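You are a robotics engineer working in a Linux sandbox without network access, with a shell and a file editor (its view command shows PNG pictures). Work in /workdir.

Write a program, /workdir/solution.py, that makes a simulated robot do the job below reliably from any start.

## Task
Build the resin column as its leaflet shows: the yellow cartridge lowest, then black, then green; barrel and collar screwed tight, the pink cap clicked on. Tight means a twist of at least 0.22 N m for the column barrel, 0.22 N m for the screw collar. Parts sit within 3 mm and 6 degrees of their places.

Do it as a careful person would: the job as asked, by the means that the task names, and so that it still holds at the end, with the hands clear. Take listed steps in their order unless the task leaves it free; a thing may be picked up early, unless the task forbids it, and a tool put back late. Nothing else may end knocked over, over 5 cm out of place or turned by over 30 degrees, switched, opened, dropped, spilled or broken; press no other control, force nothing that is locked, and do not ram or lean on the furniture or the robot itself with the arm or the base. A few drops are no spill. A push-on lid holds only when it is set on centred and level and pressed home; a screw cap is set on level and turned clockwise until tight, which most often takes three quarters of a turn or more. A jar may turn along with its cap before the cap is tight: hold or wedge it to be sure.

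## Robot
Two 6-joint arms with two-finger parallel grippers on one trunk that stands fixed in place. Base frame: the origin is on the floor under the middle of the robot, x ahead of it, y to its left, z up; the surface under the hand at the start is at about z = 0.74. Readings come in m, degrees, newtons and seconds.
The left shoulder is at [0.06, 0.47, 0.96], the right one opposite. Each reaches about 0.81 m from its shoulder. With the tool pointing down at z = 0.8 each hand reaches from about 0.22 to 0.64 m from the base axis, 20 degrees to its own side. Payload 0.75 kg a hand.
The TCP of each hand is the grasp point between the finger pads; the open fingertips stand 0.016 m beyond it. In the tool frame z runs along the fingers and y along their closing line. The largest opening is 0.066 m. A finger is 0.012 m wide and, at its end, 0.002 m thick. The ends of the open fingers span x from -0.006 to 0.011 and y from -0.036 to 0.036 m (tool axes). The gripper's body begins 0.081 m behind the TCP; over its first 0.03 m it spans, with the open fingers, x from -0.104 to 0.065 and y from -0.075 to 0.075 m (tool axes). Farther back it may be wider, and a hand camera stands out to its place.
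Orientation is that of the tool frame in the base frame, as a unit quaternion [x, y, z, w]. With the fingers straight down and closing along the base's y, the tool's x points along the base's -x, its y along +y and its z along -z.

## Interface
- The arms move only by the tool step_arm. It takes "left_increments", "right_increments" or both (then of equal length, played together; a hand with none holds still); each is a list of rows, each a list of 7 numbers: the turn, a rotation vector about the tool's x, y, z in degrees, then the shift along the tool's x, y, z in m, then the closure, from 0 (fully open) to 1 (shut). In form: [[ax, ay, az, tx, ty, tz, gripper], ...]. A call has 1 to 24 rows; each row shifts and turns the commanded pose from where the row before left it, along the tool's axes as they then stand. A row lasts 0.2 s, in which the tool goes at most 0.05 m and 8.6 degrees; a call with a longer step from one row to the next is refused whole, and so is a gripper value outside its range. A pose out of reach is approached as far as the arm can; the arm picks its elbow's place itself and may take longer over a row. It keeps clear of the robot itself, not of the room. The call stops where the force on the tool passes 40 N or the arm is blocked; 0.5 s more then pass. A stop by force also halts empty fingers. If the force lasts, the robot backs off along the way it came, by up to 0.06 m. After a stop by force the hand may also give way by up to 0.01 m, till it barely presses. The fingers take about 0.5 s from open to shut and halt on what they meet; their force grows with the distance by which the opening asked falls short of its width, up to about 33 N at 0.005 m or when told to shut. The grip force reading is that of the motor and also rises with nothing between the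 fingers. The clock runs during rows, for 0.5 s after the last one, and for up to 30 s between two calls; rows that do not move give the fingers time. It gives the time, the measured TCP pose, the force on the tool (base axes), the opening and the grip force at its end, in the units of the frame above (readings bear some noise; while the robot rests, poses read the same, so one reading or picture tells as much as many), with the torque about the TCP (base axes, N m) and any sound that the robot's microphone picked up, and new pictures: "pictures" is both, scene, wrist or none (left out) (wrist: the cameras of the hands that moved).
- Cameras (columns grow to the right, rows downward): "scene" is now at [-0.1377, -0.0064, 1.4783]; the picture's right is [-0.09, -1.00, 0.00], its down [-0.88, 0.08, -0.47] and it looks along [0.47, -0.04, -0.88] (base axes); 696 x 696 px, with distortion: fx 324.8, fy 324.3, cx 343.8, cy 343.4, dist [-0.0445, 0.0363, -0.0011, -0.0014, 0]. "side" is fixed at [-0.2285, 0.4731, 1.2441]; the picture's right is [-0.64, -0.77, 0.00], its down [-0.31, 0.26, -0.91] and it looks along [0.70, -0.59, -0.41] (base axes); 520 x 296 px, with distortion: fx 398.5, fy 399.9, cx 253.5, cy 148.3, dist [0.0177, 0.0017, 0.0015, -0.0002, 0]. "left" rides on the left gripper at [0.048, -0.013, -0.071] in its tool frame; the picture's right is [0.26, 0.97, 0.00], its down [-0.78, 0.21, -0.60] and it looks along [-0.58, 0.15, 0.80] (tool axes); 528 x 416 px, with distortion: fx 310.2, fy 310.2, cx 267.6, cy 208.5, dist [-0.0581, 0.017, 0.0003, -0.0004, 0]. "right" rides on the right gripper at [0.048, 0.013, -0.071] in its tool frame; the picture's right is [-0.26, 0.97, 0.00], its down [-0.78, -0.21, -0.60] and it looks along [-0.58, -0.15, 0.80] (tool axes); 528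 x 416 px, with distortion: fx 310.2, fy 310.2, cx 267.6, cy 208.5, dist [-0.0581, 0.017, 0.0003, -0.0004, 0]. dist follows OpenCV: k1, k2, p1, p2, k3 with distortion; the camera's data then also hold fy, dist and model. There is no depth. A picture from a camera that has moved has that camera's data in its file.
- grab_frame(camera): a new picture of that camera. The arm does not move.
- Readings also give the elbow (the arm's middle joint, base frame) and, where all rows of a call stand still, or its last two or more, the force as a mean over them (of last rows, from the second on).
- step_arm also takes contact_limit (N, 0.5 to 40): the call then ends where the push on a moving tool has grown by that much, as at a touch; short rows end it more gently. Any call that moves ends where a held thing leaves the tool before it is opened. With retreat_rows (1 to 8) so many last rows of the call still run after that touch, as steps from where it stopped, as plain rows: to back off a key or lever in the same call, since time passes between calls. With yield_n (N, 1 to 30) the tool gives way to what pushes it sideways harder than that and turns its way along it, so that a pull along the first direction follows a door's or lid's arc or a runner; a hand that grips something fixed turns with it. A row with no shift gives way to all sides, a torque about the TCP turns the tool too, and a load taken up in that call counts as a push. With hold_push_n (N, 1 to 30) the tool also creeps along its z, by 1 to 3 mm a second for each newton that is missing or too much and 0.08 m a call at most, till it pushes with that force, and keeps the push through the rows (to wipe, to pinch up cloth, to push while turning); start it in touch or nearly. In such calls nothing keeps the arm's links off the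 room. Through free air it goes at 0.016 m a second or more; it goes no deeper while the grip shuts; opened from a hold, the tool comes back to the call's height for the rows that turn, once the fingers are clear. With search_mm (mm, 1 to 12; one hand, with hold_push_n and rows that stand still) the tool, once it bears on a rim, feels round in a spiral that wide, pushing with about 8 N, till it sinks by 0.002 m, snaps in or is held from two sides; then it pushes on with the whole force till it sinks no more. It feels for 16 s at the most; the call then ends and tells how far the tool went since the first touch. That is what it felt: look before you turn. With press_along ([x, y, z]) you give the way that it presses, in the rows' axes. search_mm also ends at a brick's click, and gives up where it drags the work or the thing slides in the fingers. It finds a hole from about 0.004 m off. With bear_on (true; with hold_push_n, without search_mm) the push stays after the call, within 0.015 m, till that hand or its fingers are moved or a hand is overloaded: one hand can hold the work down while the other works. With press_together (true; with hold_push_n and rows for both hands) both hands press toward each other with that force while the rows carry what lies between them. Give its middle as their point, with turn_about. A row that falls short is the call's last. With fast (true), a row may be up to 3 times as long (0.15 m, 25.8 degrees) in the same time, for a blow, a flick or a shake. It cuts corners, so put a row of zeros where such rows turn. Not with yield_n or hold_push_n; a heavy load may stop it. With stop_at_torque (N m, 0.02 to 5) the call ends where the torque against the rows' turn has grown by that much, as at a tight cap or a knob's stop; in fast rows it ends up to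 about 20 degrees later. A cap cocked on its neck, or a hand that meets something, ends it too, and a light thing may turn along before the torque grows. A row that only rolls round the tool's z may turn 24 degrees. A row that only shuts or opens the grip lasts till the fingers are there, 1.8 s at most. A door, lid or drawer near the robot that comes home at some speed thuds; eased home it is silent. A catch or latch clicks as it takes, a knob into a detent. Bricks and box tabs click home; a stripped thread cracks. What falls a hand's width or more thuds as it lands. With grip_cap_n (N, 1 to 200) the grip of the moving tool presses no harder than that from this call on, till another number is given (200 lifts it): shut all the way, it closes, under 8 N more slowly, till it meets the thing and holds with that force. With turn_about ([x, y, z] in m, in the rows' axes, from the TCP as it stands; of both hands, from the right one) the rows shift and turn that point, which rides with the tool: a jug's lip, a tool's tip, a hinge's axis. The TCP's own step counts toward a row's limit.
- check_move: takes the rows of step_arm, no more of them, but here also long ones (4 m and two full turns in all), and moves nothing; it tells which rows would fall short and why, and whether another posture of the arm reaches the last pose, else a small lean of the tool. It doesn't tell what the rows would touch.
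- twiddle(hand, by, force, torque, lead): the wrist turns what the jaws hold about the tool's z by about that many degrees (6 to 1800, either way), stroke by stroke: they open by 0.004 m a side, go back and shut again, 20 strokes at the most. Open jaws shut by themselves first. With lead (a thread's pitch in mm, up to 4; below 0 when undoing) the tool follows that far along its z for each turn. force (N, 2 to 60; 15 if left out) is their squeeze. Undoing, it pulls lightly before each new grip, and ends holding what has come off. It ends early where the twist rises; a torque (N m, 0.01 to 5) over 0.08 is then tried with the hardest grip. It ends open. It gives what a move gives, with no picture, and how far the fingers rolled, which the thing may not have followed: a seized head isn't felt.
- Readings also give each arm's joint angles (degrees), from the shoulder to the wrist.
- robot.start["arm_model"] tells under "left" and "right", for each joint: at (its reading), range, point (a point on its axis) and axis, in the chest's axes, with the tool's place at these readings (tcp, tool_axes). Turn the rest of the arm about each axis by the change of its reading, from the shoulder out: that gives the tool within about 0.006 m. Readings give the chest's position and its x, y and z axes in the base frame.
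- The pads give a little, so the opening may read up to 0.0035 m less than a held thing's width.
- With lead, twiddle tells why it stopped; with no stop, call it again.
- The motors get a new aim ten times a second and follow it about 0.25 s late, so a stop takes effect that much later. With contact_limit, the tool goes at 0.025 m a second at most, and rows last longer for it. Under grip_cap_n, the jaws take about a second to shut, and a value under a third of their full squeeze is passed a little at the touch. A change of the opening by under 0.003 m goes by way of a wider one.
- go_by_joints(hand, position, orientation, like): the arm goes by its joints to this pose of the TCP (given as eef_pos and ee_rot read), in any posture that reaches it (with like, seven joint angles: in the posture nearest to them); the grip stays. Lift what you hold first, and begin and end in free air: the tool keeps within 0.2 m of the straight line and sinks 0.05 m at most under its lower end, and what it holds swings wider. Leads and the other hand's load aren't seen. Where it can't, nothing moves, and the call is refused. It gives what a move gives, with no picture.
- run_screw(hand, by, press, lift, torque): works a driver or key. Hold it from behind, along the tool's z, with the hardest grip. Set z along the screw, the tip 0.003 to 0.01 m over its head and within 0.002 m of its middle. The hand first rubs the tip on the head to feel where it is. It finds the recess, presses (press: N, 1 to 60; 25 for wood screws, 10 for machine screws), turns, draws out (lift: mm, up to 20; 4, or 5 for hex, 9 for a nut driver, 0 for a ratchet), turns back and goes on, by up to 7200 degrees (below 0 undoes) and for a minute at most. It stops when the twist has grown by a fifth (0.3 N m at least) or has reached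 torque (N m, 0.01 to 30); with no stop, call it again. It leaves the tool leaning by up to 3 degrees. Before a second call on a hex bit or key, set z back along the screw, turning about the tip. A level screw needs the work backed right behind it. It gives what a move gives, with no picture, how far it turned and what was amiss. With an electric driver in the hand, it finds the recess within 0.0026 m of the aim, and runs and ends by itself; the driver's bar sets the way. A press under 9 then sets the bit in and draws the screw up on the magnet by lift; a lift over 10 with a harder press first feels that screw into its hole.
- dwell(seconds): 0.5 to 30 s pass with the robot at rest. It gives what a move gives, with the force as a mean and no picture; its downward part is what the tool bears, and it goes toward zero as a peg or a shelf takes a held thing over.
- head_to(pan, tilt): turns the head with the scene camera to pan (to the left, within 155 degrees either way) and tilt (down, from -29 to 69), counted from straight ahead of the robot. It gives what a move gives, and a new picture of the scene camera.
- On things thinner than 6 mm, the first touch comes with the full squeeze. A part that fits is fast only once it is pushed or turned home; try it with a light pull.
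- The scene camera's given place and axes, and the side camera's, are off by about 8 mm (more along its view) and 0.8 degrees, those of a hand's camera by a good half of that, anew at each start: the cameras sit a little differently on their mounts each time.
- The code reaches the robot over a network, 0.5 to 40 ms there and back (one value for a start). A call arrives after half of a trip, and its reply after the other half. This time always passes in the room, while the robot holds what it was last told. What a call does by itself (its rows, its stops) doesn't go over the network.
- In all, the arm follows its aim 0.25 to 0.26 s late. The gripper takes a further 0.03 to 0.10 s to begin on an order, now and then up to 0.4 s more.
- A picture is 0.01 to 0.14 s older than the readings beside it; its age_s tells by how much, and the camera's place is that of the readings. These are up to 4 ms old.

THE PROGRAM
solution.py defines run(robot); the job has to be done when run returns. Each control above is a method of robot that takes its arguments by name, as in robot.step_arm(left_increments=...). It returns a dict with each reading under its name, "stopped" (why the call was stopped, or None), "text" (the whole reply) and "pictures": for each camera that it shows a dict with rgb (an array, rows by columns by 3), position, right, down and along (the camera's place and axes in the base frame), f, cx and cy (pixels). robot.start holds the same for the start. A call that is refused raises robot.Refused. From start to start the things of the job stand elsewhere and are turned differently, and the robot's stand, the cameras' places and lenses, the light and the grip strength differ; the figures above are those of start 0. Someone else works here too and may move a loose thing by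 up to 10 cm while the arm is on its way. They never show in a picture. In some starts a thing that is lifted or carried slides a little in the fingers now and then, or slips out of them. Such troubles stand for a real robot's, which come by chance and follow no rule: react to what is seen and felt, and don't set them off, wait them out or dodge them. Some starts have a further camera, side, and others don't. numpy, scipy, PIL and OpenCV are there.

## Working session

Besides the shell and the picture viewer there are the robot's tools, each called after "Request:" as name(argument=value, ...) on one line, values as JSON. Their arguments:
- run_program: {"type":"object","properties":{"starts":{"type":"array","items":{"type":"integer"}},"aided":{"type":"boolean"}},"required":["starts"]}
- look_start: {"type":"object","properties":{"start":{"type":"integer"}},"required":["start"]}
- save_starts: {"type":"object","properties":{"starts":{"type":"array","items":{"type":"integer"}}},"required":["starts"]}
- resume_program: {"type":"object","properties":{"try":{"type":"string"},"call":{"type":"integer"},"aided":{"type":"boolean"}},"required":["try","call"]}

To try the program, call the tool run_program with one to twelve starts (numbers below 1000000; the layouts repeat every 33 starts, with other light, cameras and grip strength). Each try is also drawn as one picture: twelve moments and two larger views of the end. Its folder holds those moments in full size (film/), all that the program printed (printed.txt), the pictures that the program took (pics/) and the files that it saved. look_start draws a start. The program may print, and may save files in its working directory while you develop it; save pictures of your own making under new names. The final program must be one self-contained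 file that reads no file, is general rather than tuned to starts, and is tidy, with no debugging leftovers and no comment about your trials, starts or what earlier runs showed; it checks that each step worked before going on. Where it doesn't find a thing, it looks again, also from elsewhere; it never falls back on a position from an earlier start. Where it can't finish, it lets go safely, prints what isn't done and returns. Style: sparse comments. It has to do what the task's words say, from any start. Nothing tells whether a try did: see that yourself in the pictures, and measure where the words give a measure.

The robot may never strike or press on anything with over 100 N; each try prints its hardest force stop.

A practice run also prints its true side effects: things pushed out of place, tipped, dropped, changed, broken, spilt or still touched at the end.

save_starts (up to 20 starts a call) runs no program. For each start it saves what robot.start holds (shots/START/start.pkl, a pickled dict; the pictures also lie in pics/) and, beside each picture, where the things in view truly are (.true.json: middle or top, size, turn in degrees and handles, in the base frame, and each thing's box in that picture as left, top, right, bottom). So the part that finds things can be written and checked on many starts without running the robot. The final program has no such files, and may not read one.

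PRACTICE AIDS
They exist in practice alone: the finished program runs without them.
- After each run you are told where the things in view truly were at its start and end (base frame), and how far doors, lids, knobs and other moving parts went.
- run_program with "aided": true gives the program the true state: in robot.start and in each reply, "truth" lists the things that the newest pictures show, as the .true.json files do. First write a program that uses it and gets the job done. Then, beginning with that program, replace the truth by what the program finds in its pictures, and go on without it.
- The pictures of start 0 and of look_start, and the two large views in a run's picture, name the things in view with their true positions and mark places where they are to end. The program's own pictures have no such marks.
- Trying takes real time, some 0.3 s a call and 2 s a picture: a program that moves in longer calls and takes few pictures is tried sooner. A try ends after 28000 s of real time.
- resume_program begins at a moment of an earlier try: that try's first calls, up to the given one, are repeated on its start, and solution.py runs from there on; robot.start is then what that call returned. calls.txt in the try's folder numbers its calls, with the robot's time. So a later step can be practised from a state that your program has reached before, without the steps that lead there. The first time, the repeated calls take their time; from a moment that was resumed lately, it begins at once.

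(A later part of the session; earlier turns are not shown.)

```bash
cd /workdir; ls; wc -l src/*.py dev/*.py; cat build.sh; cat src/a_geo.py src/b_shapes.py
```

```text
__pycache__
build.sh
data
dev
pics
runs
shots
solution.py
src
start0
summ.py
   104 src/a_geo.py
   161 src/b_shapes.py
   149 src/c_vision.py
   145 src/d_arm.py
    58 src/e_calib.py
   215 src/f_plan.py
   176 src/g_look.py
   270 src/h_job.py
     8 dev/a2.py
    17 dev/a3.py
    23 dev/boxpnp.py
    35 dev/cal1.py
   104 dev/cal2.py
    22 dev/cal3.py
    12 dev/cam.py
    40 dev/case.py
    11 dev/crop.py
    63 dev/dbg.py
    28 dev/dyn.py
    24 dev/e1.py
    34 dev/e10.py
    40 dev/e11.py
    24 dev/e12.py
    18 dev/e2.py
    30 dev/e3.py
    20 dev/e4.py
    35 dev/e5.py
    32 dev/e6.py
    28 dev/e7.py
    28 dev/e8.py
    41 dev/e9.py
    40 dev/fing.py
    20 dev/kin.py
    38 dev/lib0.py
    15 dev/mont.py
    15 dev/off.py
    21 dev/pics.py
    27 dev/plantest.py
    31 dev/prof.py
    10 dev/t1.py
    15 dev/t2.py
    22 dev/tq.py
    14 dev/v1.py
    67 dev/vis.py
   167 dev/x1.py
   196 dev/x2.py
    39 dev/x3.py
    32 dev/x4.py
  2764 total
#!/bin/bash
# build.sh [extra dev files]
cd /workdir; cat src/[a-y]_*.py "$@" > solution.py; python -m py_compile solution.py && wc -l solution.py
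from collections import namedtuple
from functools import cached_property, lru_cache
from itertools import product

import numpy as np
import cv2
from scipy.spatial.transform import Rotation

# Lengths are in mm; poses are 4 x 4 matrices in the base frame.
SHOULDER = {'left': np.array([60., 470, 960]), 'right': np.array([60., -470, 960])}
UPPER, FORE, HAND = 305.9, 300.0, 199.7
FLANGE = np.array([[0, 0, 1], [0, 1, 0], [-1, 0, 0.]])
UP = np.array([0, 0, 1.])


def unit(v):
    v = np.asarray(v, float)
    return v / (np.linalg.norm(v, axis=-1, keepdims=True) + 1e-12)


def rot(degrees):
    return cv2.Rodrigues(np.radians(np.asarray(degrees, float)))[0]


def frame(p=(0, 0, 0), R=None):
    T = np.eye(4)
    T[:3, 3] = p
    if R is not None:
        T[:3, :3] = R
    return T


def upright(z, azimuth=0):
    return frame([0, 0, z], rot([0, 0, azimuth]))


def inv(T):
    return frame(-T[:3, :3].T @ T[:3, 3], T[:3, :3].T)


def put(T, points):
    return np.asarray(points, float) @ T[:3, :3].T + T[:3, 3]


def step(x):
    return frame(x[:3], rot(x[3:6]))


def unstep(T):
    return np.r_[T[:3, 3], Rotation.from_matrix(T[:3, :3]).as_rotvec(degrees=True)]


def span(A, B):
    """The distance and the angle between two poses."""
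    return np.linalg.norm(unstep(inv(A) @ B).reshape(2, 3), axis=1)


def lean(azimuth, tilt):
    """Tool axes: the fingers point down and lean towards the azimuth, closing level."""
    return rot([0, 0, azimuth]) @ rot([0, 180 - tilt, 0])


def tilt_of(T):
    return np.degrees(np.arccos(np.clip(T[2, 2], -1, 1)))


def levelled(T):
    """T turned about its own z till its y is level."""
    return T @ upright(0, np.degrees(np.arctan2(-T[2, 1], -T[2, 0])) if tilt_of(T) > 3 else
                       -np.degrees(np.arctan2(T[1, 0], T[0, 0])))


def forward(hand, q):
    R = rot([0, 0, q[0]]) @ rot([0, q[1], 0])
    p = SHOULDER[hand] + R[:, 2] * UPPER
    R = R @ rot([0, q[2] - 90, 0])
    p = p + R[:, 0] * FORE
    R = R @ rot([q[3], 0, 0]) @ rot([0, q[4], 0])
    return frame(p + R[:, 0] * HAND, R @ rot([q[5], 0, 0]) @ FLANGE)


def bearing(hand, point):
    d = point - SHOULDER[hand]
    return np.degrees(np.arctan2(d[1], d[0]))


def stretch(hand, T):
    return np.linalg.norm(T[:3, 3] - HAND * T[:3, 2] - SHOULDER[hand])


def inverse(hand, T):
    w = T[:3, 3] - HAND * T[:3, 2] - SHOULDER[hand]
    elbow = np.arccos(np.clip((w @ w - UPPER ** 2 - FORE ** 2) / (2 * UPPER * FORE), -1, 1))
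    pitch = np.arctan2(np.hypot(w[0], w[1]), w[2])
    pitch -= np.arctan2(FORE * np.sin(elbow), UPPER + FORE * np.cos(elbow))
    q = np.degrees([np.arctan2(w[1], w[0]), pitch, elbow])
    M = (rot([0, 0, q[0]]) @ rot([0, q[1] + q[2] - 90, 0])).T @ T[:3, :3] @ FLANGE.T
    wrist = [np.arctan2(M[1, 0], -M[2, 0]), np.arccos(np.clip(M[0, 0], -1, 1)), np.arctan2(M[0, 1], M[0, 2])]
    return np.r_[q, np.degrees(wrist)]


def blend(A, B, s):
    turn = unstep(inv(A) @ B)[3:]
    return frame(A[:3, 3] + s * (B[:3, 3] - A[:3, 3]), A[:3, :3] @ rot(s * turn))


def circle(r, z, n):
    a = (np.arange(n) + .5) * 2 * np.pi / n
    return np.c_[r * np.cos(a), r * np.sin(a), np.full(n, z)], np.c_[-np.sin(a), np.cos(a), np.zeros(n)]


def line(a, b, n):
    a, b = np.array(a, float), np.array(b, float)
    return a + (np.arange(n)[:, None] + .5) / n * (b - a), np.tile(unit(b - a), (n, 1))


def joined(pieces):
    return [np.concatenate(column) for column in zip(*pieces)]


class Shape:
    """A turned part on the origin, axis up.

    Tubes and glass are (bore, radius, bottom, top), rings are visible edges (radius, height) and walls are
    visible flanks (radius, bottom, top). Marks tell its ends apart: (lighter ring, darker ring, log contrast).
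    """

    def __init__(self, tubes, rings, walls=(), glass=(), marks=()):
        self.tubes, self.rings, self.walls, self.marks = tubes, rings, walls, marks
        self.bulk = [*tubes, *glass]
        self.radius = max(t[1] for t in self.bulk)
        self.height = max(t[3] for t in self.bulk)
        self.edges = joined([circle(r, z, int(np.clip(3 * r, 20, 60))) for r, z in rings])

    @classmethod
    def stack(cls, layers):
        """One shape made of (shape, height) layers."""
        return cls([(a, b, low + z, top + z) for s, z in layers for a, b, low, top in s.tubes],
                   [(r, level + z) for s, z in layers for r, level in s.rings],
                   [(r, low + z, top + z) for s, z in layers for r, low, top in s.walls])

    def turned(self, T, degrees):
        """The pose T, turned about the shape's middle."""
        return T @ frame([0, 0, self.height / 2], rot(degrees)) @ upright(-self.height / 2)

    def hides(self, points, eye, skin=.35):
        hidden = np.zeros(len(points), bool)
        d = eye - points
        dz = np.where(abs(d[:, 2]) < 1e-6, 1e-6, d[:, 2])
        a = (d[:, :2] ** 2).sum(1) + 1e-9
        b = (points[:, :2] * d[:, :2]).sum(1)
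        c = (points[:, :2] ** 2).sum(1)
        for bore, radius, bottom, top in self.tubes:
            ends = (np.array([[bottom + skin], [top - skin]]) - points[:, 2]) / dz
            t0, t1 = np.maximum(ends.min(0), 0), np.minimum(ends.max(0), 1)
            t = np.stack([np.minimum(np.maximum(-b / a, t0), t1), t0, t1])
            r2 = a * t * t + 2 * b * t + c
            inside = r2.max(0) > ((bore + skin) ** 2 if bore else -1)
            hidden |= (t1 > t0) & (r2[0] < (radius - skin) ** 2) & inside
        return hidden

    @cached_property
    def skin(self):
        """Points on the solid surface, and their normals."""
        pieces = []
        for bore, radius, bottom, top in self.tubes:
            for r, (z, side) in product(np.linspace(bore, radius, 4)[1:3], ((top, 1), (bottom, -1))):
                pieces.append((circle(r, z, 10)[0], np.tile(side * UP, (10, 1))))
            for z in np.linspace(bottom, top, int(top - bottom) // 7 + 2)[1:-1]:
                pieces.append((circle(radius, z, 20)[0], circle(1, 0, 20)[0]))
        return joined(pieces)

    @cached_property
    def rims(self):
        return np.concatenate([circle(t[1], z, 20)[0] for t in self.bulk for z in t[2:]])

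    def outline(self, eye):
        pieces = [self.edges]
        for r, bottom, top in self.walls:
            spread = np.arccos(r / max(r, np.hypot(eye[0], eye[1])))
            for a in np.arctan2(eye[1], eye[0]) + np.array([-spread, spread]):
                x, y = r * np.cos(a), r * np.sin(a)
                pieces.append(line([x, y, bottom], [x, y, top], int(np.clip((top - bottom) / 2.5, 3, 24))))
        points, tangents = joined(pieces)
        seen = ~self.hides(points, eye)
        return points[seen], tangents[seen]


class Foot(Shape):
    def outline(self, eye):
        pieces = [Shape.outline(self, eye)]
        for quarter in range(4):
            R = rot([0, 0, 90 * quarter])
            e = eye @ R
            if e[0] < PLATE - 5:
                x, z = PLATE - FILLET, PLATE_TOP - FILLET
                d = unit([e[0] - x, 0, e[2] - z])
                points, tangents = line([x, 5 - x, z], [x, x - 5, z], 16)
                points = (points + FILLET * np.array([d[2], 0, -d[0]])) @ R.T
                seen = ~self.hides(points, eye)
                pieces.append((points[seen], tangents[seen] @ R.T))
        return joined(pieces)


class Fingers:
    """Both fingers in the tool frame."""

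    def __init__(self, opening):
        self.gap = opening / 2

    def outline(self, eye):
        pieces = []
        for side in (-1, 1):
            far = [[-1.65 - .354 * d, side * (self.gap + .097 * d), TIP - d] for d in (2, 45)]
            near = [[8.18 + .202 * d, side * (self.gap + 1.8 + .433 * d), TIP - d] for d in (2, 32)]
            end = [[x, side * self.gap, TIP] for x in (0, 6.7)]
            pieces += [line(*far, 25), line(*near, 25), line(*end, 8)]
        return joined(pieces)

    def hides(self, points, eye, margin=1.5):
        hidden = np.zeros(len(points), bool)
        for side in (-1, 1):
            normals = np.array([[0, 0, 1], [-1, 0, .354], [1, 0, .202], [0, -side, -.097], [0, side, .433]])
            limits = np.array([0, 1.65, 8.18, -self.gap, self.gap + 1.8]) + margin
            room = limits - (points - [0, 0, TIP]) @ normals.T
            rate = (eye - points) @ normals.T
            t = room / np.where(abs(rate) < 1e-9, 1e-9, rate)
            hidden |= np.where(rate < 0, t, 0).max(1).clip(0) < np.where(rate >= 0, t, 1).min(1).clip(None, 1)
        return hidden


TIP = 16.65
PLATE, PLATE_TOP, FILLET = 55, 16, 3
RIM, SOCKET = 58, 46
TABLE = 740

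FOOT = Foot([(20.45, 24.5, SOCKET, RIM), (20.45, 25, SOCKET, RIM - .5), (0, 25, 0, SOCKET)],
            [(20.45, RIM), (25, RIM - .5), (25, PLATE_TOP)], [(25, 24, 56)])
PEDESTAL = Shape([*FOOT.tubes, (0, PLATE + 4, 0, PLATE_TOP)], FOOT.rings)


def disc(radius, height, bore=0):
    rings = [(radius, height), (radius, 0)] + ([(bore, height), (bore, 0)] if bore else [])
    return Shape([(bore, radius, 0, height)], rings)


CARTRIDGE = Shape([(0, 16, 1.2, 28.8), (0, 14.8, 0, 30)], [(12.8, 30), (14.8, 30), (16, 28.8), (16, 1.2), (14.8, 0)],
                  [(16, 3, 27)], marks=[((8, 30), (14.2, 30), .6)])
SHAPES = {
    'large frit': disc(20, 4),
    'seal ring': disc(20, 3, 12.5),
    'column barrel': Shape([(20, 23, 88, 91)],
                           [(20, 106), (16.5, 106), (20, 91), (23, 91), (20, 88), (23, 88), (20, 0), (16.5, 0)],
                           [(20, 5, 80)], glass=[(16.5, 20, 0, 106)]),
    'yellow cartridge': CARTRIDGE,
    'black cartridge': CARTRIDGE,
    'green cartridge': CARTRIDGE,
    'small frit': disc(16, 4),
    'column head': Shape([(0, 16, 0, 10), (0, 20, 10, 13), (0, 6.35, 13, 33), (0, 3, 33, 41)],
                         [(20, 13), (20, 10), (16, 0), (6.35, 33), (6.35, 13), (2.8, 41)], [(6.35, 15, 31)]),
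    'screw collar': Shape([(8, 25, 16, 20), (20.5, 25, 0, 16)], [(25, 20), (8, 20), (8, 16), (25, 0), (20.5, 0)], [(25, 2, 18)]),
    'luer cap': Shape([(0, 6.5, 8, 15), (3.3, 6.5, 1, 8), (0, 5.5, 8, 16), (3.3, 5.5, 0, 8)],
                      [(6.3, 15.8), (6.5, 10.1), (6.5, 9.1), (6.3, .2), (3.3, 0)], [(6.5, 2, 14)],
                      marks=[((4.8, 0), (1.5, 0), .3), ((6.5, 11.8), (6.5, 9.6), .12), ((6.5, 7.4), (6.5, 9.6), .12)]),
}
```

```bash
cd /workdir; cat src/c_vision.py src/d_arm.py
```

```text
# Middle and half range of red over green, blue over both, and lightness: logarithms, against the board's grey.
PAINTS = {
    'white': ([.04, -.08, .4], [.07, .065, 1.1]), 'clear': ([.01, -.04, .55], [.11, .1, .7]),
    'cream': ([.09, -.26, .5], [.08, .08, .8]),
    'red': ([.8, -.55, -.2], [.4, .27, 1]), 'pink': ([1, -.05, -.1], [.7, .27, 1.3]),
    'yellow': ([.18, -1.2, -.2], [.22, .75, 1.2]), 'green': ([-.6, -.08, -.5], [.45, .25, 1.1]),
    'blue': ([-.15, .8, -.5], [.27, .5, 1.3]), 'black': ([.02, 0, -1.5], [.18, .2, .95]),
}
Match = namedtuple('Match', 'score pose')


def slopes(rgb, blur):
    """The products xx, xy and yy of the colour gradient, so scaled that faint edges count too."""
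    soft = cv2.GaussianBlur(rgb, (0, 0), blur)
    gx, gy = cv2.Sobel(soft, -1, 1, 0) / 8, cv2.Sobel(soft, -1, 0, 1) / 8
    products = np.stack([(gx * gx).mean(2), (gx * gy).mean(2), (gy * gy).mean(2)])
    return products / (products[0] + products[2] + 4)


class Picture:
    def __init__(self, data, arm=None):
        self.rgb = np.ascontiguousarray(data['rgb'], np.float32)
        self.focal = np.array([data['f'], data.get('fy', data['f'])])
        self.centre = np.array([data['cx'], data['cy']])
        self.dist = np.array(data.get('dist', [0] * 5), float)
        self.size = np.array(self.rgb.shape[1::-1])
        axes = np.array([data['right'], data['down'], data['along']], float).T
        self.given = frame(1000 * np.array(data['position']), Rotation.from_matrix(axes).as_matrix())
        self.arm = arm
        if arm:
            self.q, self.mount, self.fingers = arm.q.copy(), arm.mount, Fingers(arm.opening)
            self.load = arm.held and (arm.held.shape, arm.grasp.copy())

    @cached_property
    def pose(self):
        return self.arm.true(self.q) @ self.mount if self.arm else self.given

    def pixels(self, points):
        """Pixels of points in the camera's frame, and which of them lie in the picture."""
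        xy = points[..., :2] / np.maximum(points[..., 2:], 1)
        x, y = xy[..., 0], xy[..., 1]
        k1, k2, p1, p2, k3 = self.dist
        r2 = x * x + y * y
        k = 1 + r2 * (k1 + r2 * (k2 + r2 * k3))
        bent = np.stack([x * k + 2 * p1 * x * y + p2 * (r2 + 2 * x * x),
                         y * k + 2 * p2 * x * y + p1 * (r2 + 2 * y * y)], -1)
        uv = bent * self.focal + self.centre
        return uv, (points[..., 2] > 15) & (r2 < 3) & ((uv > 3) & (uv < self.size - 4)).all(-1)

    def sample(self, uv, image=None):
        uv = uv.astype(np.float32)
        return cv2.remap(self.rgb if image is None else image, uv[..., 0], uv[..., 1], cv2.INTER_LINEAR,
                         borderMode=cv2.BORDER_REPLICATE)

    @cached_property
    def tones(self):
        r, g, b = np.log((cv2.GaussianBlur(self.rgb, (0, 0), .8) + 6) / (self.arm.grey + 6)).transpose(2, 0, 1)
        return np.dstack([r - g, b - (r + g) / 2, (r + g + b) / 3]).astype(np.float32)

    def painted(self, uv, paint):
        middle, half = np.float32(PAINTS[paint])
        return np.exp(-np.square(np.square((self.sample(uv, self.tones) - middle) / half)).sum(-1))

    def shows(self, points, shape=None, others=()):
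        """Pixels of points in the camera's frame, and which of them nothing hides."""
        uv, ok = self.pixels(points)
        ok[ok] = ~self.screened(points[ok], shape)
        for other, T in others:
            back = inv(T) @ self.pose
            ok[ok] = ~other.hides(put(back, points[ok]), back[:3, 3], -.5)
        return uv, ok

    def screened(self, points, shape=None):
        """Which points of the camera's frame lie behind the fingers or behind what they hold."""
        if not self.arm or isinstance(shape, Fingers):
            return np.zeros(len(points), bool)
        hidden = self.fingers.hides(put(self.mount, points), self.mount[:3, 3])
        if self.load and self.load[0] is not shape:
            back = inv(self.load[1]) @ self.mount
            hidden |= self.load[0].hides(put(back, points), back[:3, 3], -1.5)
        return hidden

    def trace(self, shape, C, others=()):
        """The outline of a shape whose pose in the camera's frame is C: points, pixels and normals."""
        points, tangents = shape.outline(inv(C)[:3, 3])
        uv, ok = self.shows(put(C, points), shape, others)
        along = unit(self.pixels(put(C, points + .1 * tangents))[0] - uv)
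        return points[ok], uv[ok], along[ok, ::-1] * [-1, 1]

    def edges(self, uv, normals, band):
        """Offset of the best colour edge across each outline point, and how clear and parallel that edge is."""
        k = np.arange(-band - 1.5, band + 1.6, .5)
        comb = uv[:, None] + k[:, None] * normals[:, None]
        before, middle, after = (self.sample(comb + s * (normals[:, ::-1] * [-1, 1])[:, None]) for s in (-1.4, 0, 1.4))
        strip = (before + middle + after) / 3
        slope = (strip[:, 4:] - strip[:, :-4] + strip[:, 3:-1] - strip[:, 1:-3]) / 2
        g, k = np.sqrt((slope ** 2).mean(2)), k[3:-3]
        peak = (g[:, 1:-1] >= g[:, :-2]) & (g[:, 1:-1] > g[:, 2:])
        merit = peak * np.sqrt(g[:, 1:-1]) * np.exp(-(k / band) ** 2)
        i, rows = merit.argmax(1), np.arange(len(uv))
        a, b, c = g[rows, i], g[rows, i + 1], g[rows, i + 2]
        askew = ((after - before)[rows, i + 3] ** 2).mean(1)
        sure = np.clip(b / 10, 0, 1) * (merit.max(1) > 0) * b * b / (b * b + askew + 1e-6)
        return k[i] + (.25 * (a - c) / np.minimum(a - 2 * b + c, -1e-6)).clip(-.5, .5), sure

    def evidence(self, shape, C, band, others=()):
        """Normal equations for a small step of the shape in its own frame, and each edge's agreement."""
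        points, uv, normals = self.trace(shape, C, others)
        if len(points) < 6:
            return np.zeros((6, 6)), np.zeros(6), np.zeros(0)
        offset, sure = self.edges(uv, normals, band)
        seen = put(C, points)
        across = normals * self.focal / seen[:, 2:]
        pull = np.c_[across, -(across * seen[:, :2]).sum(1) / seen[:, 2]] @ C[:3, :3]
        J = np.c_[pull, np.radians(np.cross(points, pull))]
        weight = sure ** 2 / (1 + (4 * offset / band) ** 2) / max(1, band / 2) ** 2
        return J.T @ (weight[:, None] * J), J.T @ (weight * offset), sure * np.exp(-(offset / 1.5) ** 2)

    def shift(self, shape, C, reach, others=()):
        """C moved across the view to where its outline best meets edges, within reach pixels."""
        _, uv, normals = self.trace(shape, C, others)
        if len(uv) < 6:
            return C
        padded = np.pad(slopes(self.rgb, 1.3), ((0, 0), (reach, reach), (reach, reach)))
        n = 2 * reach + 1
        score = np.zeros((n, n))
        for (x, y), (a, b) in zip(uv.round().astype(int), normals):
            xx, xy, yy = padded[:, y:y + n, x:x + n]
            score += (a * a - .3) * xx + 2 * a * b * xy + (b * b - .3) * yy
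        best = np.array(np.unravel_index(score.argmax(), score.shape))[::-1] - reach
        depth = put(C, [0, 0, getattr(shape, 'height', 0) / 2])[2]
        return frame(np.r_[best / self.focal * depth, 0]) @ C


def fit(shape, views, T, spread, bands=(6, 3, 2), others=(), prior=None, camera=None):
    """Fits a pose to the edges in the pictures. Spread is the prior's, in the shape's frame; with a camera pose
    given, T is in that frame of reference."""
    prior = T if prior is None else prior
    stiffness = np.diag(1 / np.asarray(spread, float) ** 2)
    for band in np.repeat(bands, 2):
        H, g, agreement = stiffness.copy(), stiffness @ unstep(inv(T) @ prior), []
        for picture in views:
            h, b, a = picture.evidence(shape, inv(picture.pose if camera is None else camera) @ T, band, others)
            H, g = H + h, g + b
            agreement += list(a)
        T = T @ step(np.linalg.solve(H, g))
    return Match(sum(agreement) / (len(agreement) + 5), T)


MOUNT = {'left': [48, -13, -71, -31.2, -23.96, 72.36], 'right': [48, 13, -71, -25.68, -33.37, 100.8]}
MAX_STRETCH = 594
FRICTION = np.array([.13, .7, .33, .15, .17, .12])  # degrees by which a sliding joint trails its aim
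STIFFNESS = np.array([92, 265, 227, 70, 165, 9.3])  # N m a radian
FULL_OPENING = 66.


class Stopped(Exception):
    pass


def sag(q):
    forearm = np.cos(np.radians(q[1] + q[2] - 90))
    hand = np.cos(np.radians(q[1] + q[2] - 90 + q[4] * np.cos(np.radians(q[3]))))
    return np.array([0, .43 * np.sin(np.radians(q[1])) + .8 * forearm + .2 * hand,
                     .42 * forearm + .3 * hand, 0, .15 * hand, 0])


class Arm:
    """One arm. q are its joints as read; the true tool and camera follow from the calibrated offsets."""

    def __init__(self, robot, name):
        self.robot, self.name = robot, name
        self.errors = np.zeros(12)
        self.held = self.grasp = self.aim = None
        self.closure = 0.
        self.calibrated = False
        self.take(robot.start)

    @property
    def mount(self):
        return step(MOUNT[self.name]) @ step(self.errors[6:])

    @property
    def pose(self):
        return self.true(self.q)

    def true(self, q):
        return forward(self.name, q + self.errors[:6])

    def joints(self, T):
        return inverse(self.name, T) - self.errors[:6]

    def take(self, reply):
        self.reply = reply
        axes = Rotation.from_quat(reply[self.name + '_ee_rot']).as_matrix()
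        self.q = inverse(self.name, frame(1000 * np.array(reply[self.name + '_eef_pos']), axes))
        self.opening = 1000 * reply[self.name + '_opening']

    def anchor(self):
        """Gives the arm an absolute aim, so that the steps that follow can be counted from it."""
        T = forward(self.name, self.q - sag(self.q))
        position, quaternion = (T[:3, 3] / 1000).round(4), Rotation.from_matrix(T[:3, :3]).as_quat().round(3)
        self.aim = frame(1000 * position, Rotation.from_quat(quaternion).as_matrix())
        self.take(self.robot.go_by_joints(hand=self.name, position=position.tolist(), orientation=quaternion.tolist(),
                                          like=self.reply[self.name + '_joint angles']))

    def jacobian(self, q, point):
        """Motion of a point of the tool frame (mm) and of the tool's axes (degrees) for a degree of each joint."""
        T = self.true(q)
        moved = [self.true(q + d) for d in np.eye(6) / 100]
        return 100 * np.array([np.r_[put(B, point) - put(T, point), T[:3, :3] @ unstep(inv(T) @ B)[3:]] for B in moved]).T

    def strain(self, q, point, push, twist=0):
        """Joint leads that press a point down with push (N) and twist it clockwise (N m)."""
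        J = self.jacobian(q, point)
        return -np.degrees((np.degrees(J[2]) / 1000 * push + J[5] * twist) / STIFFNESS)

    def send(self, rows, look=False, **options):
        for i in range(0, len(rows), 24):
            pictures = 'wrist' if look and i + 24 >= len(rows) else 'none'
            batch = [row + [self.closure] for row in rows[i:i + 24]]
            self.take(self.robot.step_arm(**{self.name + '_increments': batch}, pictures=pictures, **options))
            if self.reply['stopped']:
                self.aim = forward(self.name, self.q)
                raise Stopped(self.reply['stopped'])
        return Picture(self.reply['pictures'][self.name], self) if look else None

    def play(self, targets, look=False, **options):
        """Aims the joints at each target in turn, with the sag allowed for; may return a picture."""
        rows = []
        for q in targets:
            B = forward(self.name, q - sag(q))
            for left in range(int(max(span(self.aim, B) / [48, 8.3])) + 1, 0, -1):
                x = unstep(inv(self.aim) @ blend(self.aim, B, 1 / left))
                turn, shift = x[3:].round(2), (x[:3] / 1000).round(4)  # the robot's own resolution
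                rows.append([*turn.tolist(), *shift.tolist()])
                self.aim = self.aim @ step(np.r_[1000 * shift, turn])
        return self.send(rows, look, **options)

    def follow(self, poses, look=False, push=0, **options):
        """Goes through the poses, one a row, leading each joint by its friction."""
        path = np.array([self.q] + [self.joints(T) for T in poses])
        lead, targets = np.zeros(6), []
        for q, change in zip(path[1:], np.diff(path, axis=0)):
            lead = np.where(abs(change) > .02, np.sign(change) * FRICTION, lead)
            extra = self.strain(q, [0, 0, TIP], push) if push else 0
            targets += [q - change + .8 * lead + extra] * (not targets) + [q + lead + extra]
        return self.play(targets + targets[-1:] + [path[-1]], look, **options)

    def go(self, *waypoints, speed=120, look=False, **options):
        poses, A = [], self.pose
        for B in waypoints:
            n = int(max(span(A, B) * [1, 4]) / speed * 5) + 2
            poses += [self.within(blend(A, B, s * (.5 + s * (1.5 - s)))) for s in np.arange(1, n + 1) / n]
            A = B
        return self.follow(poses, look, **options)

    def within(self, T):
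        w = T[:3, 3] - HAND * T[:3, 2] - SHOULDER[self.name]
        excess = np.linalg.norm(w) - MAX_STRETCH - 4
        return frame(-max(excess, 0) * unit(w * [1, 1, 0])) @ T

    def settle(self, point, goal, level=.5, height=.8, tries=10):
        """Nudges the big joints till a point of the tool frame is at the goal."""
        trim = np.zeros(3)
        for attempt in range(tries):
            miss = goal - put(self.pose, point)
            if np.hypot(miss[0], miss[1]) < level * (1 + attempt / tries) and abs(miss[2]) < height:
                return True
            J = self.jacobian(self.q, point)[:3, :3]
            turn = np.linalg.solve(J, miss)
            needed = np.linalg.norm(J * turn / [[level], [level], [height]], axis=0) > .6
            trim = .7 * trim + .3 * turn * needed * (attempt > 0)
            lead = (np.sign(turn) * FRICTION[:3] + trim) * needed
            target = self.q + np.r_[turn, 0, 0, 0]
            self.play([target + np.r_[lead, 0, 0, 0]] * 2 + [target])
        return False

    def wait(self, rows=1, look=False, **options):
        return self.send([[0.] * 6] * rows, look, **options)

    def spread(self, opening=FULL_OPENING):
        """Sets the opening that the fingers take during the next rows."""
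        self.closure = float(np.clip(1 - opening / FULL_OPENING, 0, 1))

    def open(self, opening=FULL_OPENING, look=False):
        self.spread(opening)
        return self.wait(2, look)

    def shut(self, force, look=False):
        self.closure = 1.
        return self.wait(2, look, grip_cap_n=force)
```

```bash
cd /workdir; cat src/e_calib.py src/f_plan.py
```

```text
ERROR_SPREAD = np.array([1, .7, .7, 2, 1, 1.5, 3, 3, 7, .5, .5, .5])
VIEW_NOISE = np.diag([.15, .15, .15, .08, .08, .08]) ** 2


class Calibration:
    """Joint offsets, camera mounts and the foot's pose, from all sightings of the foot and the fingers."""

    def __init__(self, arms, foot):
        self.arms, self.guess = arms, foot
        self.place = np.zeros(4)
        self.sightings = []

    @property
    def foot(self):
        return self.guess @ step([*self.place[:3], 0, 0, self.place[3]])

    def expected(self, arm, q):
        return inv(arm.mount) if q is None else inv(arm.true(q) @ arm.mount) @ self.foot

    def add(self, picture, shape, reach=0, others=()):
        """Adds a sighting of the foot (or of the fingers); tells whether the shape was there."""
        q = None if isinstance(shape, Fingers) else picture.q
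        C = self.expected(picture.arm, q)
        if reach:
            C = picture.shift(shape, C, reach, others)
        spread = [4, 4, 4, 1.5, 1.5, 1.5] if reach else [1, 1, 1, .5, .5, .5]
        bands = (24, 12, 6, 3, 2) if q is None else (10, 5, 3, 2) if reach else (4, 2)
        agreement, C = fit(shape, [picture], C, spread, bands, others, camera=np.eye(4))
        H, g, edges = picture.evidence(shape, C, 2, others)
        if agreement < .5 or edges.sum() < 30:
            return False
        soften = np.linalg.inv(np.eye(6) + H @ VIEW_NOISE)
        self.sightings.append((picture.arm, q, C, soften @ H, soften @ g))
        self.solve()
        return True

    def solve(self):
        def assign(x):
            self.place = x[24:]
            for i, arm in enumerate(self.arms):
                arm.errors = x[12 * i:12 * i + 12]

        def misfits(x):
            assign(x)
            return np.array([unstep(inv(C) @ self.expected(arm, q)) for arm, q, C, _, _ in self.sightings])

        x = np.concatenate([arm.errors for arm in self.arms] + [self.place])
        stiffness = 1 / np.r_[ERROR_SPREAD, ERROR_SPREAD, 20, 20, 8, 3] ** 2
        for _ in range(2):
            now = misfits(x)
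            slopes = np.stack([(misfits(x + d) - now) * 100 for d in np.eye(len(x)) / 100], -1)
            H, g = np.diag(stiffness), -stiffness * x
            for (_, _, _, h, b), J, e in zip(self.sightings, slopes, now):
                H, g = H + J.T @ h @ J, g + J.T @ (b - h @ e)
            x = x + np.linalg.solve(H, g)
        assign(x)


# Where each part is pinched: height on the part, its width there, depth behind the fingertips, force.
GRIPS = {
    'large frit': (2.3, 40, .5, 12), 'seal ring': (1.8, 40, .5, 12), 'small frit': (2.3, 32, .5, 12),
    'yellow cartridge': (23, 32, 3.5, 15), 'black cartridge': (23, 32, 3.5, 15), 'green cartridge': (23, 32, 3.5, 15),
    'column barrel': (101, 40, 3.5, 20), 'column head': (25, 13, 3.5, 15),
    'screw collar': (12, 50, 3.5, 20), 'luer cap': (10, 13, 2.5, 15),
}
COLOURS = {
    'large frit': 'cream', 'seal ring': 'red', 'column barrel': 'clear', 'yellow cartridge': 'yellow',
    'black cartridge': 'black', 'green cartridge': 'green', 'small frit': 'cream', 'column head': 'white',
    'screw collar': 'blue', 'luer cap': 'pink',
}
# Height of each part's underside in the finished column, over the foot's underside.
SEATS = {
    'large frit': 46, 'seal ring': 50, 'column barrel': 53, 'yellow cartridge': 53, 'black cartridge': 83,
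    'green cartridge': 113, 'small frit': 143, 'column head': 149, 'screw collar': 146, 'luer cap': 183,
}
# Height of the underside as the part meets what it goes into or over; the barrel's top for the others.
MOUTHS = {'large frit': RIM, 'seal ring': RIM, 'column barrel': RIM, 'screw collar': 162, 'luer cap': 190}
BARREL_TOP, COLUMN_TOP = 159, 199
JOINT_LOW, JOINT_HIGH = np.array([-170, -85, 10, -165, -100, -168]), np.array([170, 77, 150, 165, 118, 168])


Move = namedtuple('Move', 'cost arm tilt azimuth spot turn sweep')


class Part:
    def __init__(self, name):
        self.name, self.shape, self.seat = name, SHAPES[name], SEATS[name]
        self.height, self.width, self.depth, self.force = GRIPS[name]
        self.mouth = MOUTHS.get(name, BARREL_TOP)
        self.paint = COLOURS[name]
        self.thin = self.shape.height < 6
        self.screwed = name in ('column barrel', 'screw collar')
        self.outer = self.screwed or name == 'column head'
        self.pose = None
        self.fitted = False

    @property
    def centre(self):
        return put(self.pose, [0, 0, self.shape.height / 2])

    @property
    def opening(self):
        return min(self.width + 16, FULL_OPENING)

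    def hold(self, azimuth, tilt):
        """The tool's pose in the part's frame."""
        pinch = [3.3 + 3.9 * np.clip(tilt / 20, -1, 1) * self.thin, 0, TIP - self.depth]
        return frame([0, 0, self.height], lean(azimuth, tilt)) @ frame(-np.array(pinch))


@lru_cache
def hand_spheres(opening):
    balls = []
    for side in (-1, 1):
        for d in (1, 5, 11, 20, 32, 46, 62, 80):
            r = .9 + .168 * min(d, 60)
            y = side * (opening / 2 + .097 * d + r)
            balls += [[x, y, TIP - d, r] for x in np.linspace(r - 1.65 - .354 * min(d, 60), 8.18 + .202 * d - r, 3)]
    balls += [[x, y, -102, 22] for x in (-14, 14) for y in (-56, -28, 0, 28, 56)]
    balls += [[x, y, z, 25] for x in (-50, -80) for y in (-9, 9) for z in (-106, -132)]
    balls += [[48, y, -73, 19] for y in (-13, 13)] + [[0, 0, z, 40] for z in (-140, -170, -200)]
    return np.array(balls, float)


class Room:
    """What the hands have to keep clear of."""

    def __init__(self, parts, foot):
        self.parts = parts
        self.foot = self.board = foot
        self.rails = []

    def on_board(self, points, margin=0):
        local = put(inv(self.board), points)
        return (abs(local[..., 0] + 30) < 135 + margin) & (abs(local[..., 1]) < 270 + margin)

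    def floor(self, points, margin=0):
        return self.board[2, 3] - 8 * ~self.on_board(points, margin)

    def posts(self, ignore=()):
        """Upright cylinders round everything: x, y, radius, top."""
        x, y, z = self.foot[:3, 3]
        posts = [[*put(self.foot, [a, b, 0])[:2], 30, z + PLATE_TOP] for a in (-33, 0, 33) for b in (-33, 0, 33)]
        posts += [[x, y, 25, z + RIM], [*put(self.foot, [-35, 0, 0])[:2], 12, z + 36]]
        for part in self.parts:
            if part.pose is not None and part not in ignore:
                points = put(part.pose, part.shape.rims)
                reach = np.hypot(*(points[:, :2] - part.centre[:2]).T).max()
                posts.append([*part.centre[:2], reach, points[:, 2].max()])
        return np.array(posts)

    def clearance(self, arm, T, balls, posts, wary=True):
        """Gaps from the hand at T to the posts, to the table and to where the leaflet may stand."""
        q = arm.joints(T)
        elbow = SHOULDER[arm.name] + UPPER * (rot([0, 0, q[0]]) @ rot([0, q[1], 0]))[:, 2]
        forearm = np.linspace(T[:3, 3] - HAND * T[:3, 2], elbow, 8)
        points = np.r_[put(T, balls[:, :3]), forearm]
        radii = np.r_[balls[:, 3], np.full(8, 36)]
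        aside = np.linalg.norm(points[:, None, :2] - posts[:, :2], axis=2) - posts[:, 2]
        above = points[:, 2:] - posts[:, 3]
        gaps = np.where((aside > 0) & (above > 0), np.hypot(aside, above), np.maximum(aside, above))
        cloth = 45 * (abs(points[:, 1] - self.foot[1, 3]) > 285)
        unseen = max([part.shape.height for part in self.parts if part.pose is None and wary] + [0])
        unseen = unseen * (np.linalg.norm(points[:, :2] - self.foot[:2, 3], axis=1) + radii > 65)
        table = points[:, 2] - self.floor(points, 2) - np.maximum(cloth, unseen)
        leaflet = self.foot[0, 3] + 125 + .4 * (points[:, 2] - self.foot[2, 3]) - points[:, 0]
        return [(gap - radii).min() for gap in (gaps.min(1), table, leaflet)]

    def cost(self, arm, T, opening, posts, lifts=(0, 25)):
        """How awkward it is to work at T; infinite where it cannot be done."""
        raised = [frame(lift * UP) @ T for lift in lifts]
        far = max(stretch(arm.name, A) for A in raised)
        q = arm.joints(T)
        if far > MAX_STRETCH or (q < JOINT_LOW).any() or (q > JOINT_HIGH).any() or abs(q[4]) < 12:
            return np.inf
        balls = hand_spheres(opening)
        things, table, leaflet = np.min([self.clearance(arm, A, balls, posts, False) for A in raised], 0)
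        if things < 3 or table < .3:
            return np.inf
        return (max(0, far - 570) + 2 * max(0, 15 - things) + 1.5 * max(0, -leaflet) + max(0, 35 - abs(q[4]))
                + .1 * abs(q[5]) + .1 * abs(q[3]))

    def route(self, arm, B, opening=FULL_OPENING, ignore=()):
        """Waypoints to B: up, across at the lowest height that is clear, and down."""
        A, balls = arm.pose, hand_spheres(opening)
        if arm.held:
            balls = np.r_[balls, np.pad(put(arm.grasp, arm.held.shape.rims), ((0, 0), (0, 1)))]
        posts = self.posts([arm.held, *ignore])
        for z in np.arange(max(A[2, 3], B[2, 3]), 1150, 15):
            ends = [arm.within(frame((z - T[2, 3]) * UP) @ T) for T in (A, B)]
            n = int(np.linalg.norm(unstep(inv(A) @ B) * [1, 1, 1, 2, 2, 2]) / 15) + 2
            path = [arm.within(blend(*ends, s)) for s in np.linspace(0, 1, n)]
            gaps = np.array([self.clearance(arm, T, balls, posts)[:2] for T in path])
            if (gaps.min(0) >= np.minimum(12, gaps[[0, -1]].min(0) - .5)).all() and gaps.min() > 2:
                break
        return [T for T, end in zip(ends, (A, B)) if abs(T[2, 3] - end[2, 3]) > 1] + [B]



class Planner:
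    """Chooses the arm and the grasp, and a spot to set a part down where it can't be fitted in one go."""

    def __init__(self, arms, room):
        self.arms, self.room = arms, room

    def grasp(self, arm, part, pose, tilt, posts):
        """The cheapest azimuth for holding the part at this pose: (cost, azimuth)."""
        options = [(np.inf, 0)]
        for azimuth in range(-180, 180, 15):
            T = pose @ part.hold(azimuth, tilt)
            if T[2, 2] < -.5 and abs(T[2, 1]) < .4:
                options.append((self.room.cost(arm, T, part.opening, posts) + 60 * abs(T[2, 1]), azimuth))
        return min(options)

    def fitting(self, arm, part, tilt, posts):
        """The cheapest way to bring the part to the column: (cost, azimuth, degrees to turn from there)."""
        turns = bearing(arm.name, self.room.foot[:3, 3]) + np.arange(60, -61, -10)
        mouth = self.room.foot @ upright(part.mouth)
        costs = [self.room.cost(arm, mouth @ part.hold(turn, tilt), part.opening, posts, (5, 15)) for turn in turns]
        steps = range(4, 12) if part.screwed else [0]
        return min((max(costs[i:i + n + 1]) + (400 / n if n else 0) + .3 * tilt + 2 * max(0, tilt - 30), turns[i], 10 * n)
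                   for n in steps for i in range(len(turns) - n))

    def direct(self, part, pose, posts, endings):
        moves = []
        for (arm, tilt), (cost, turn, sweep) in endings.items():
            if cost < np.inf:
                more, azimuth = self.grasp(arm, part, pose, tilt, posts)
                moves.append(Move(cost + more, arm, tilt, azimuth, None, turn, sweep))
        return min(moves, key=lambda move: move.cost, default=Move(np.inf, *[None] * 6))

    def spots(self, posts):
        """A few free places on the board, the handiest first."""
        grid = put(self.room.foot, [[x, y, 0] for x in range(-135, 70, 15) for y in range(-225, 226, 15)])
        taken = np.r_[posts[:, :3], np.reshape(self.room.rails, (-1, 3))]
        free = (np.linalg.norm(grid[:, None, :2] - taken[:, :2], axis=2) - taken[:, 2]).min(1)
        far = np.max([np.linalg.norm(grid - shoulder, axis=1) for shoulder in SHOULDER.values()], 0)
        chosen = []
        for i in np.argsort(far - 5 * np.minimum(free, 55)):
            if free[i] > 32 and len(chosen) < 4 and all(np.linalg.norm(grid[i] - spot) > 50 for spot in chosen):
                chosen.append(grid[i])
        return chosen

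    def relays(self, part, posts, endings, lying):
        tilts = [side * t for side in (1, -1) for t in (range(45, 140, 15) if lying else range(10, 56, 5))]
        picks = {(arm, t): self.grasp(arm, part, part.pose, t, posts) for arm in self.arms for t in tilts}
        for spot in self.spots(posts):
            for yaw in range(0, 360, 45) if lying else [0]:
                pose = frame(spot)
                if lying:
                    pose = frame(spot + part.shape.radius * UP, rot([0, 0, yaw]) @ rot([0, 90, 0]))
                    pose = pose @ upright(-part.shape.height / 2)
                    onward = min(self.grasp(arm, part, pose, t, posts)[0] for arm in self.arms for t in (-45, 45))
                else:
                    onward = self.direct(part, pose, posts, endings).cost
                for (arm, tilt), (cost, azimuth) in picks.items():
                    if cost + onward < np.inf:
                        more, turn = self.grasp(arm, part, pose, tilt, posts)
                        yield Move(cost + more + onward + 45, arm, tilt, azimuth, pose, turn, 0)

    def plan(self, part, tall=False):
        """The next move for the part; with tall, as if the whole column stood already."""
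        posts = self.room.posts([part])
        endings = {(arm, t): self.fitting(arm, part, t, posts) for arm in self.arms for t in range(10, 46, 5)}
        if tall:
            posts = np.r_[posts, [[*self.room.foot[:2, 3], 25, self.room.foot[2, 3] + part.mouth]]]
        best = self.direct(part, part.pose, posts, endings)
        for lying in (False, True):
            if best.cost > (1e6 if lying else 90):
                best = min([best, *self.relays(part, posts, endings, lying)], key=lambda move: move.cost)
        return best
```

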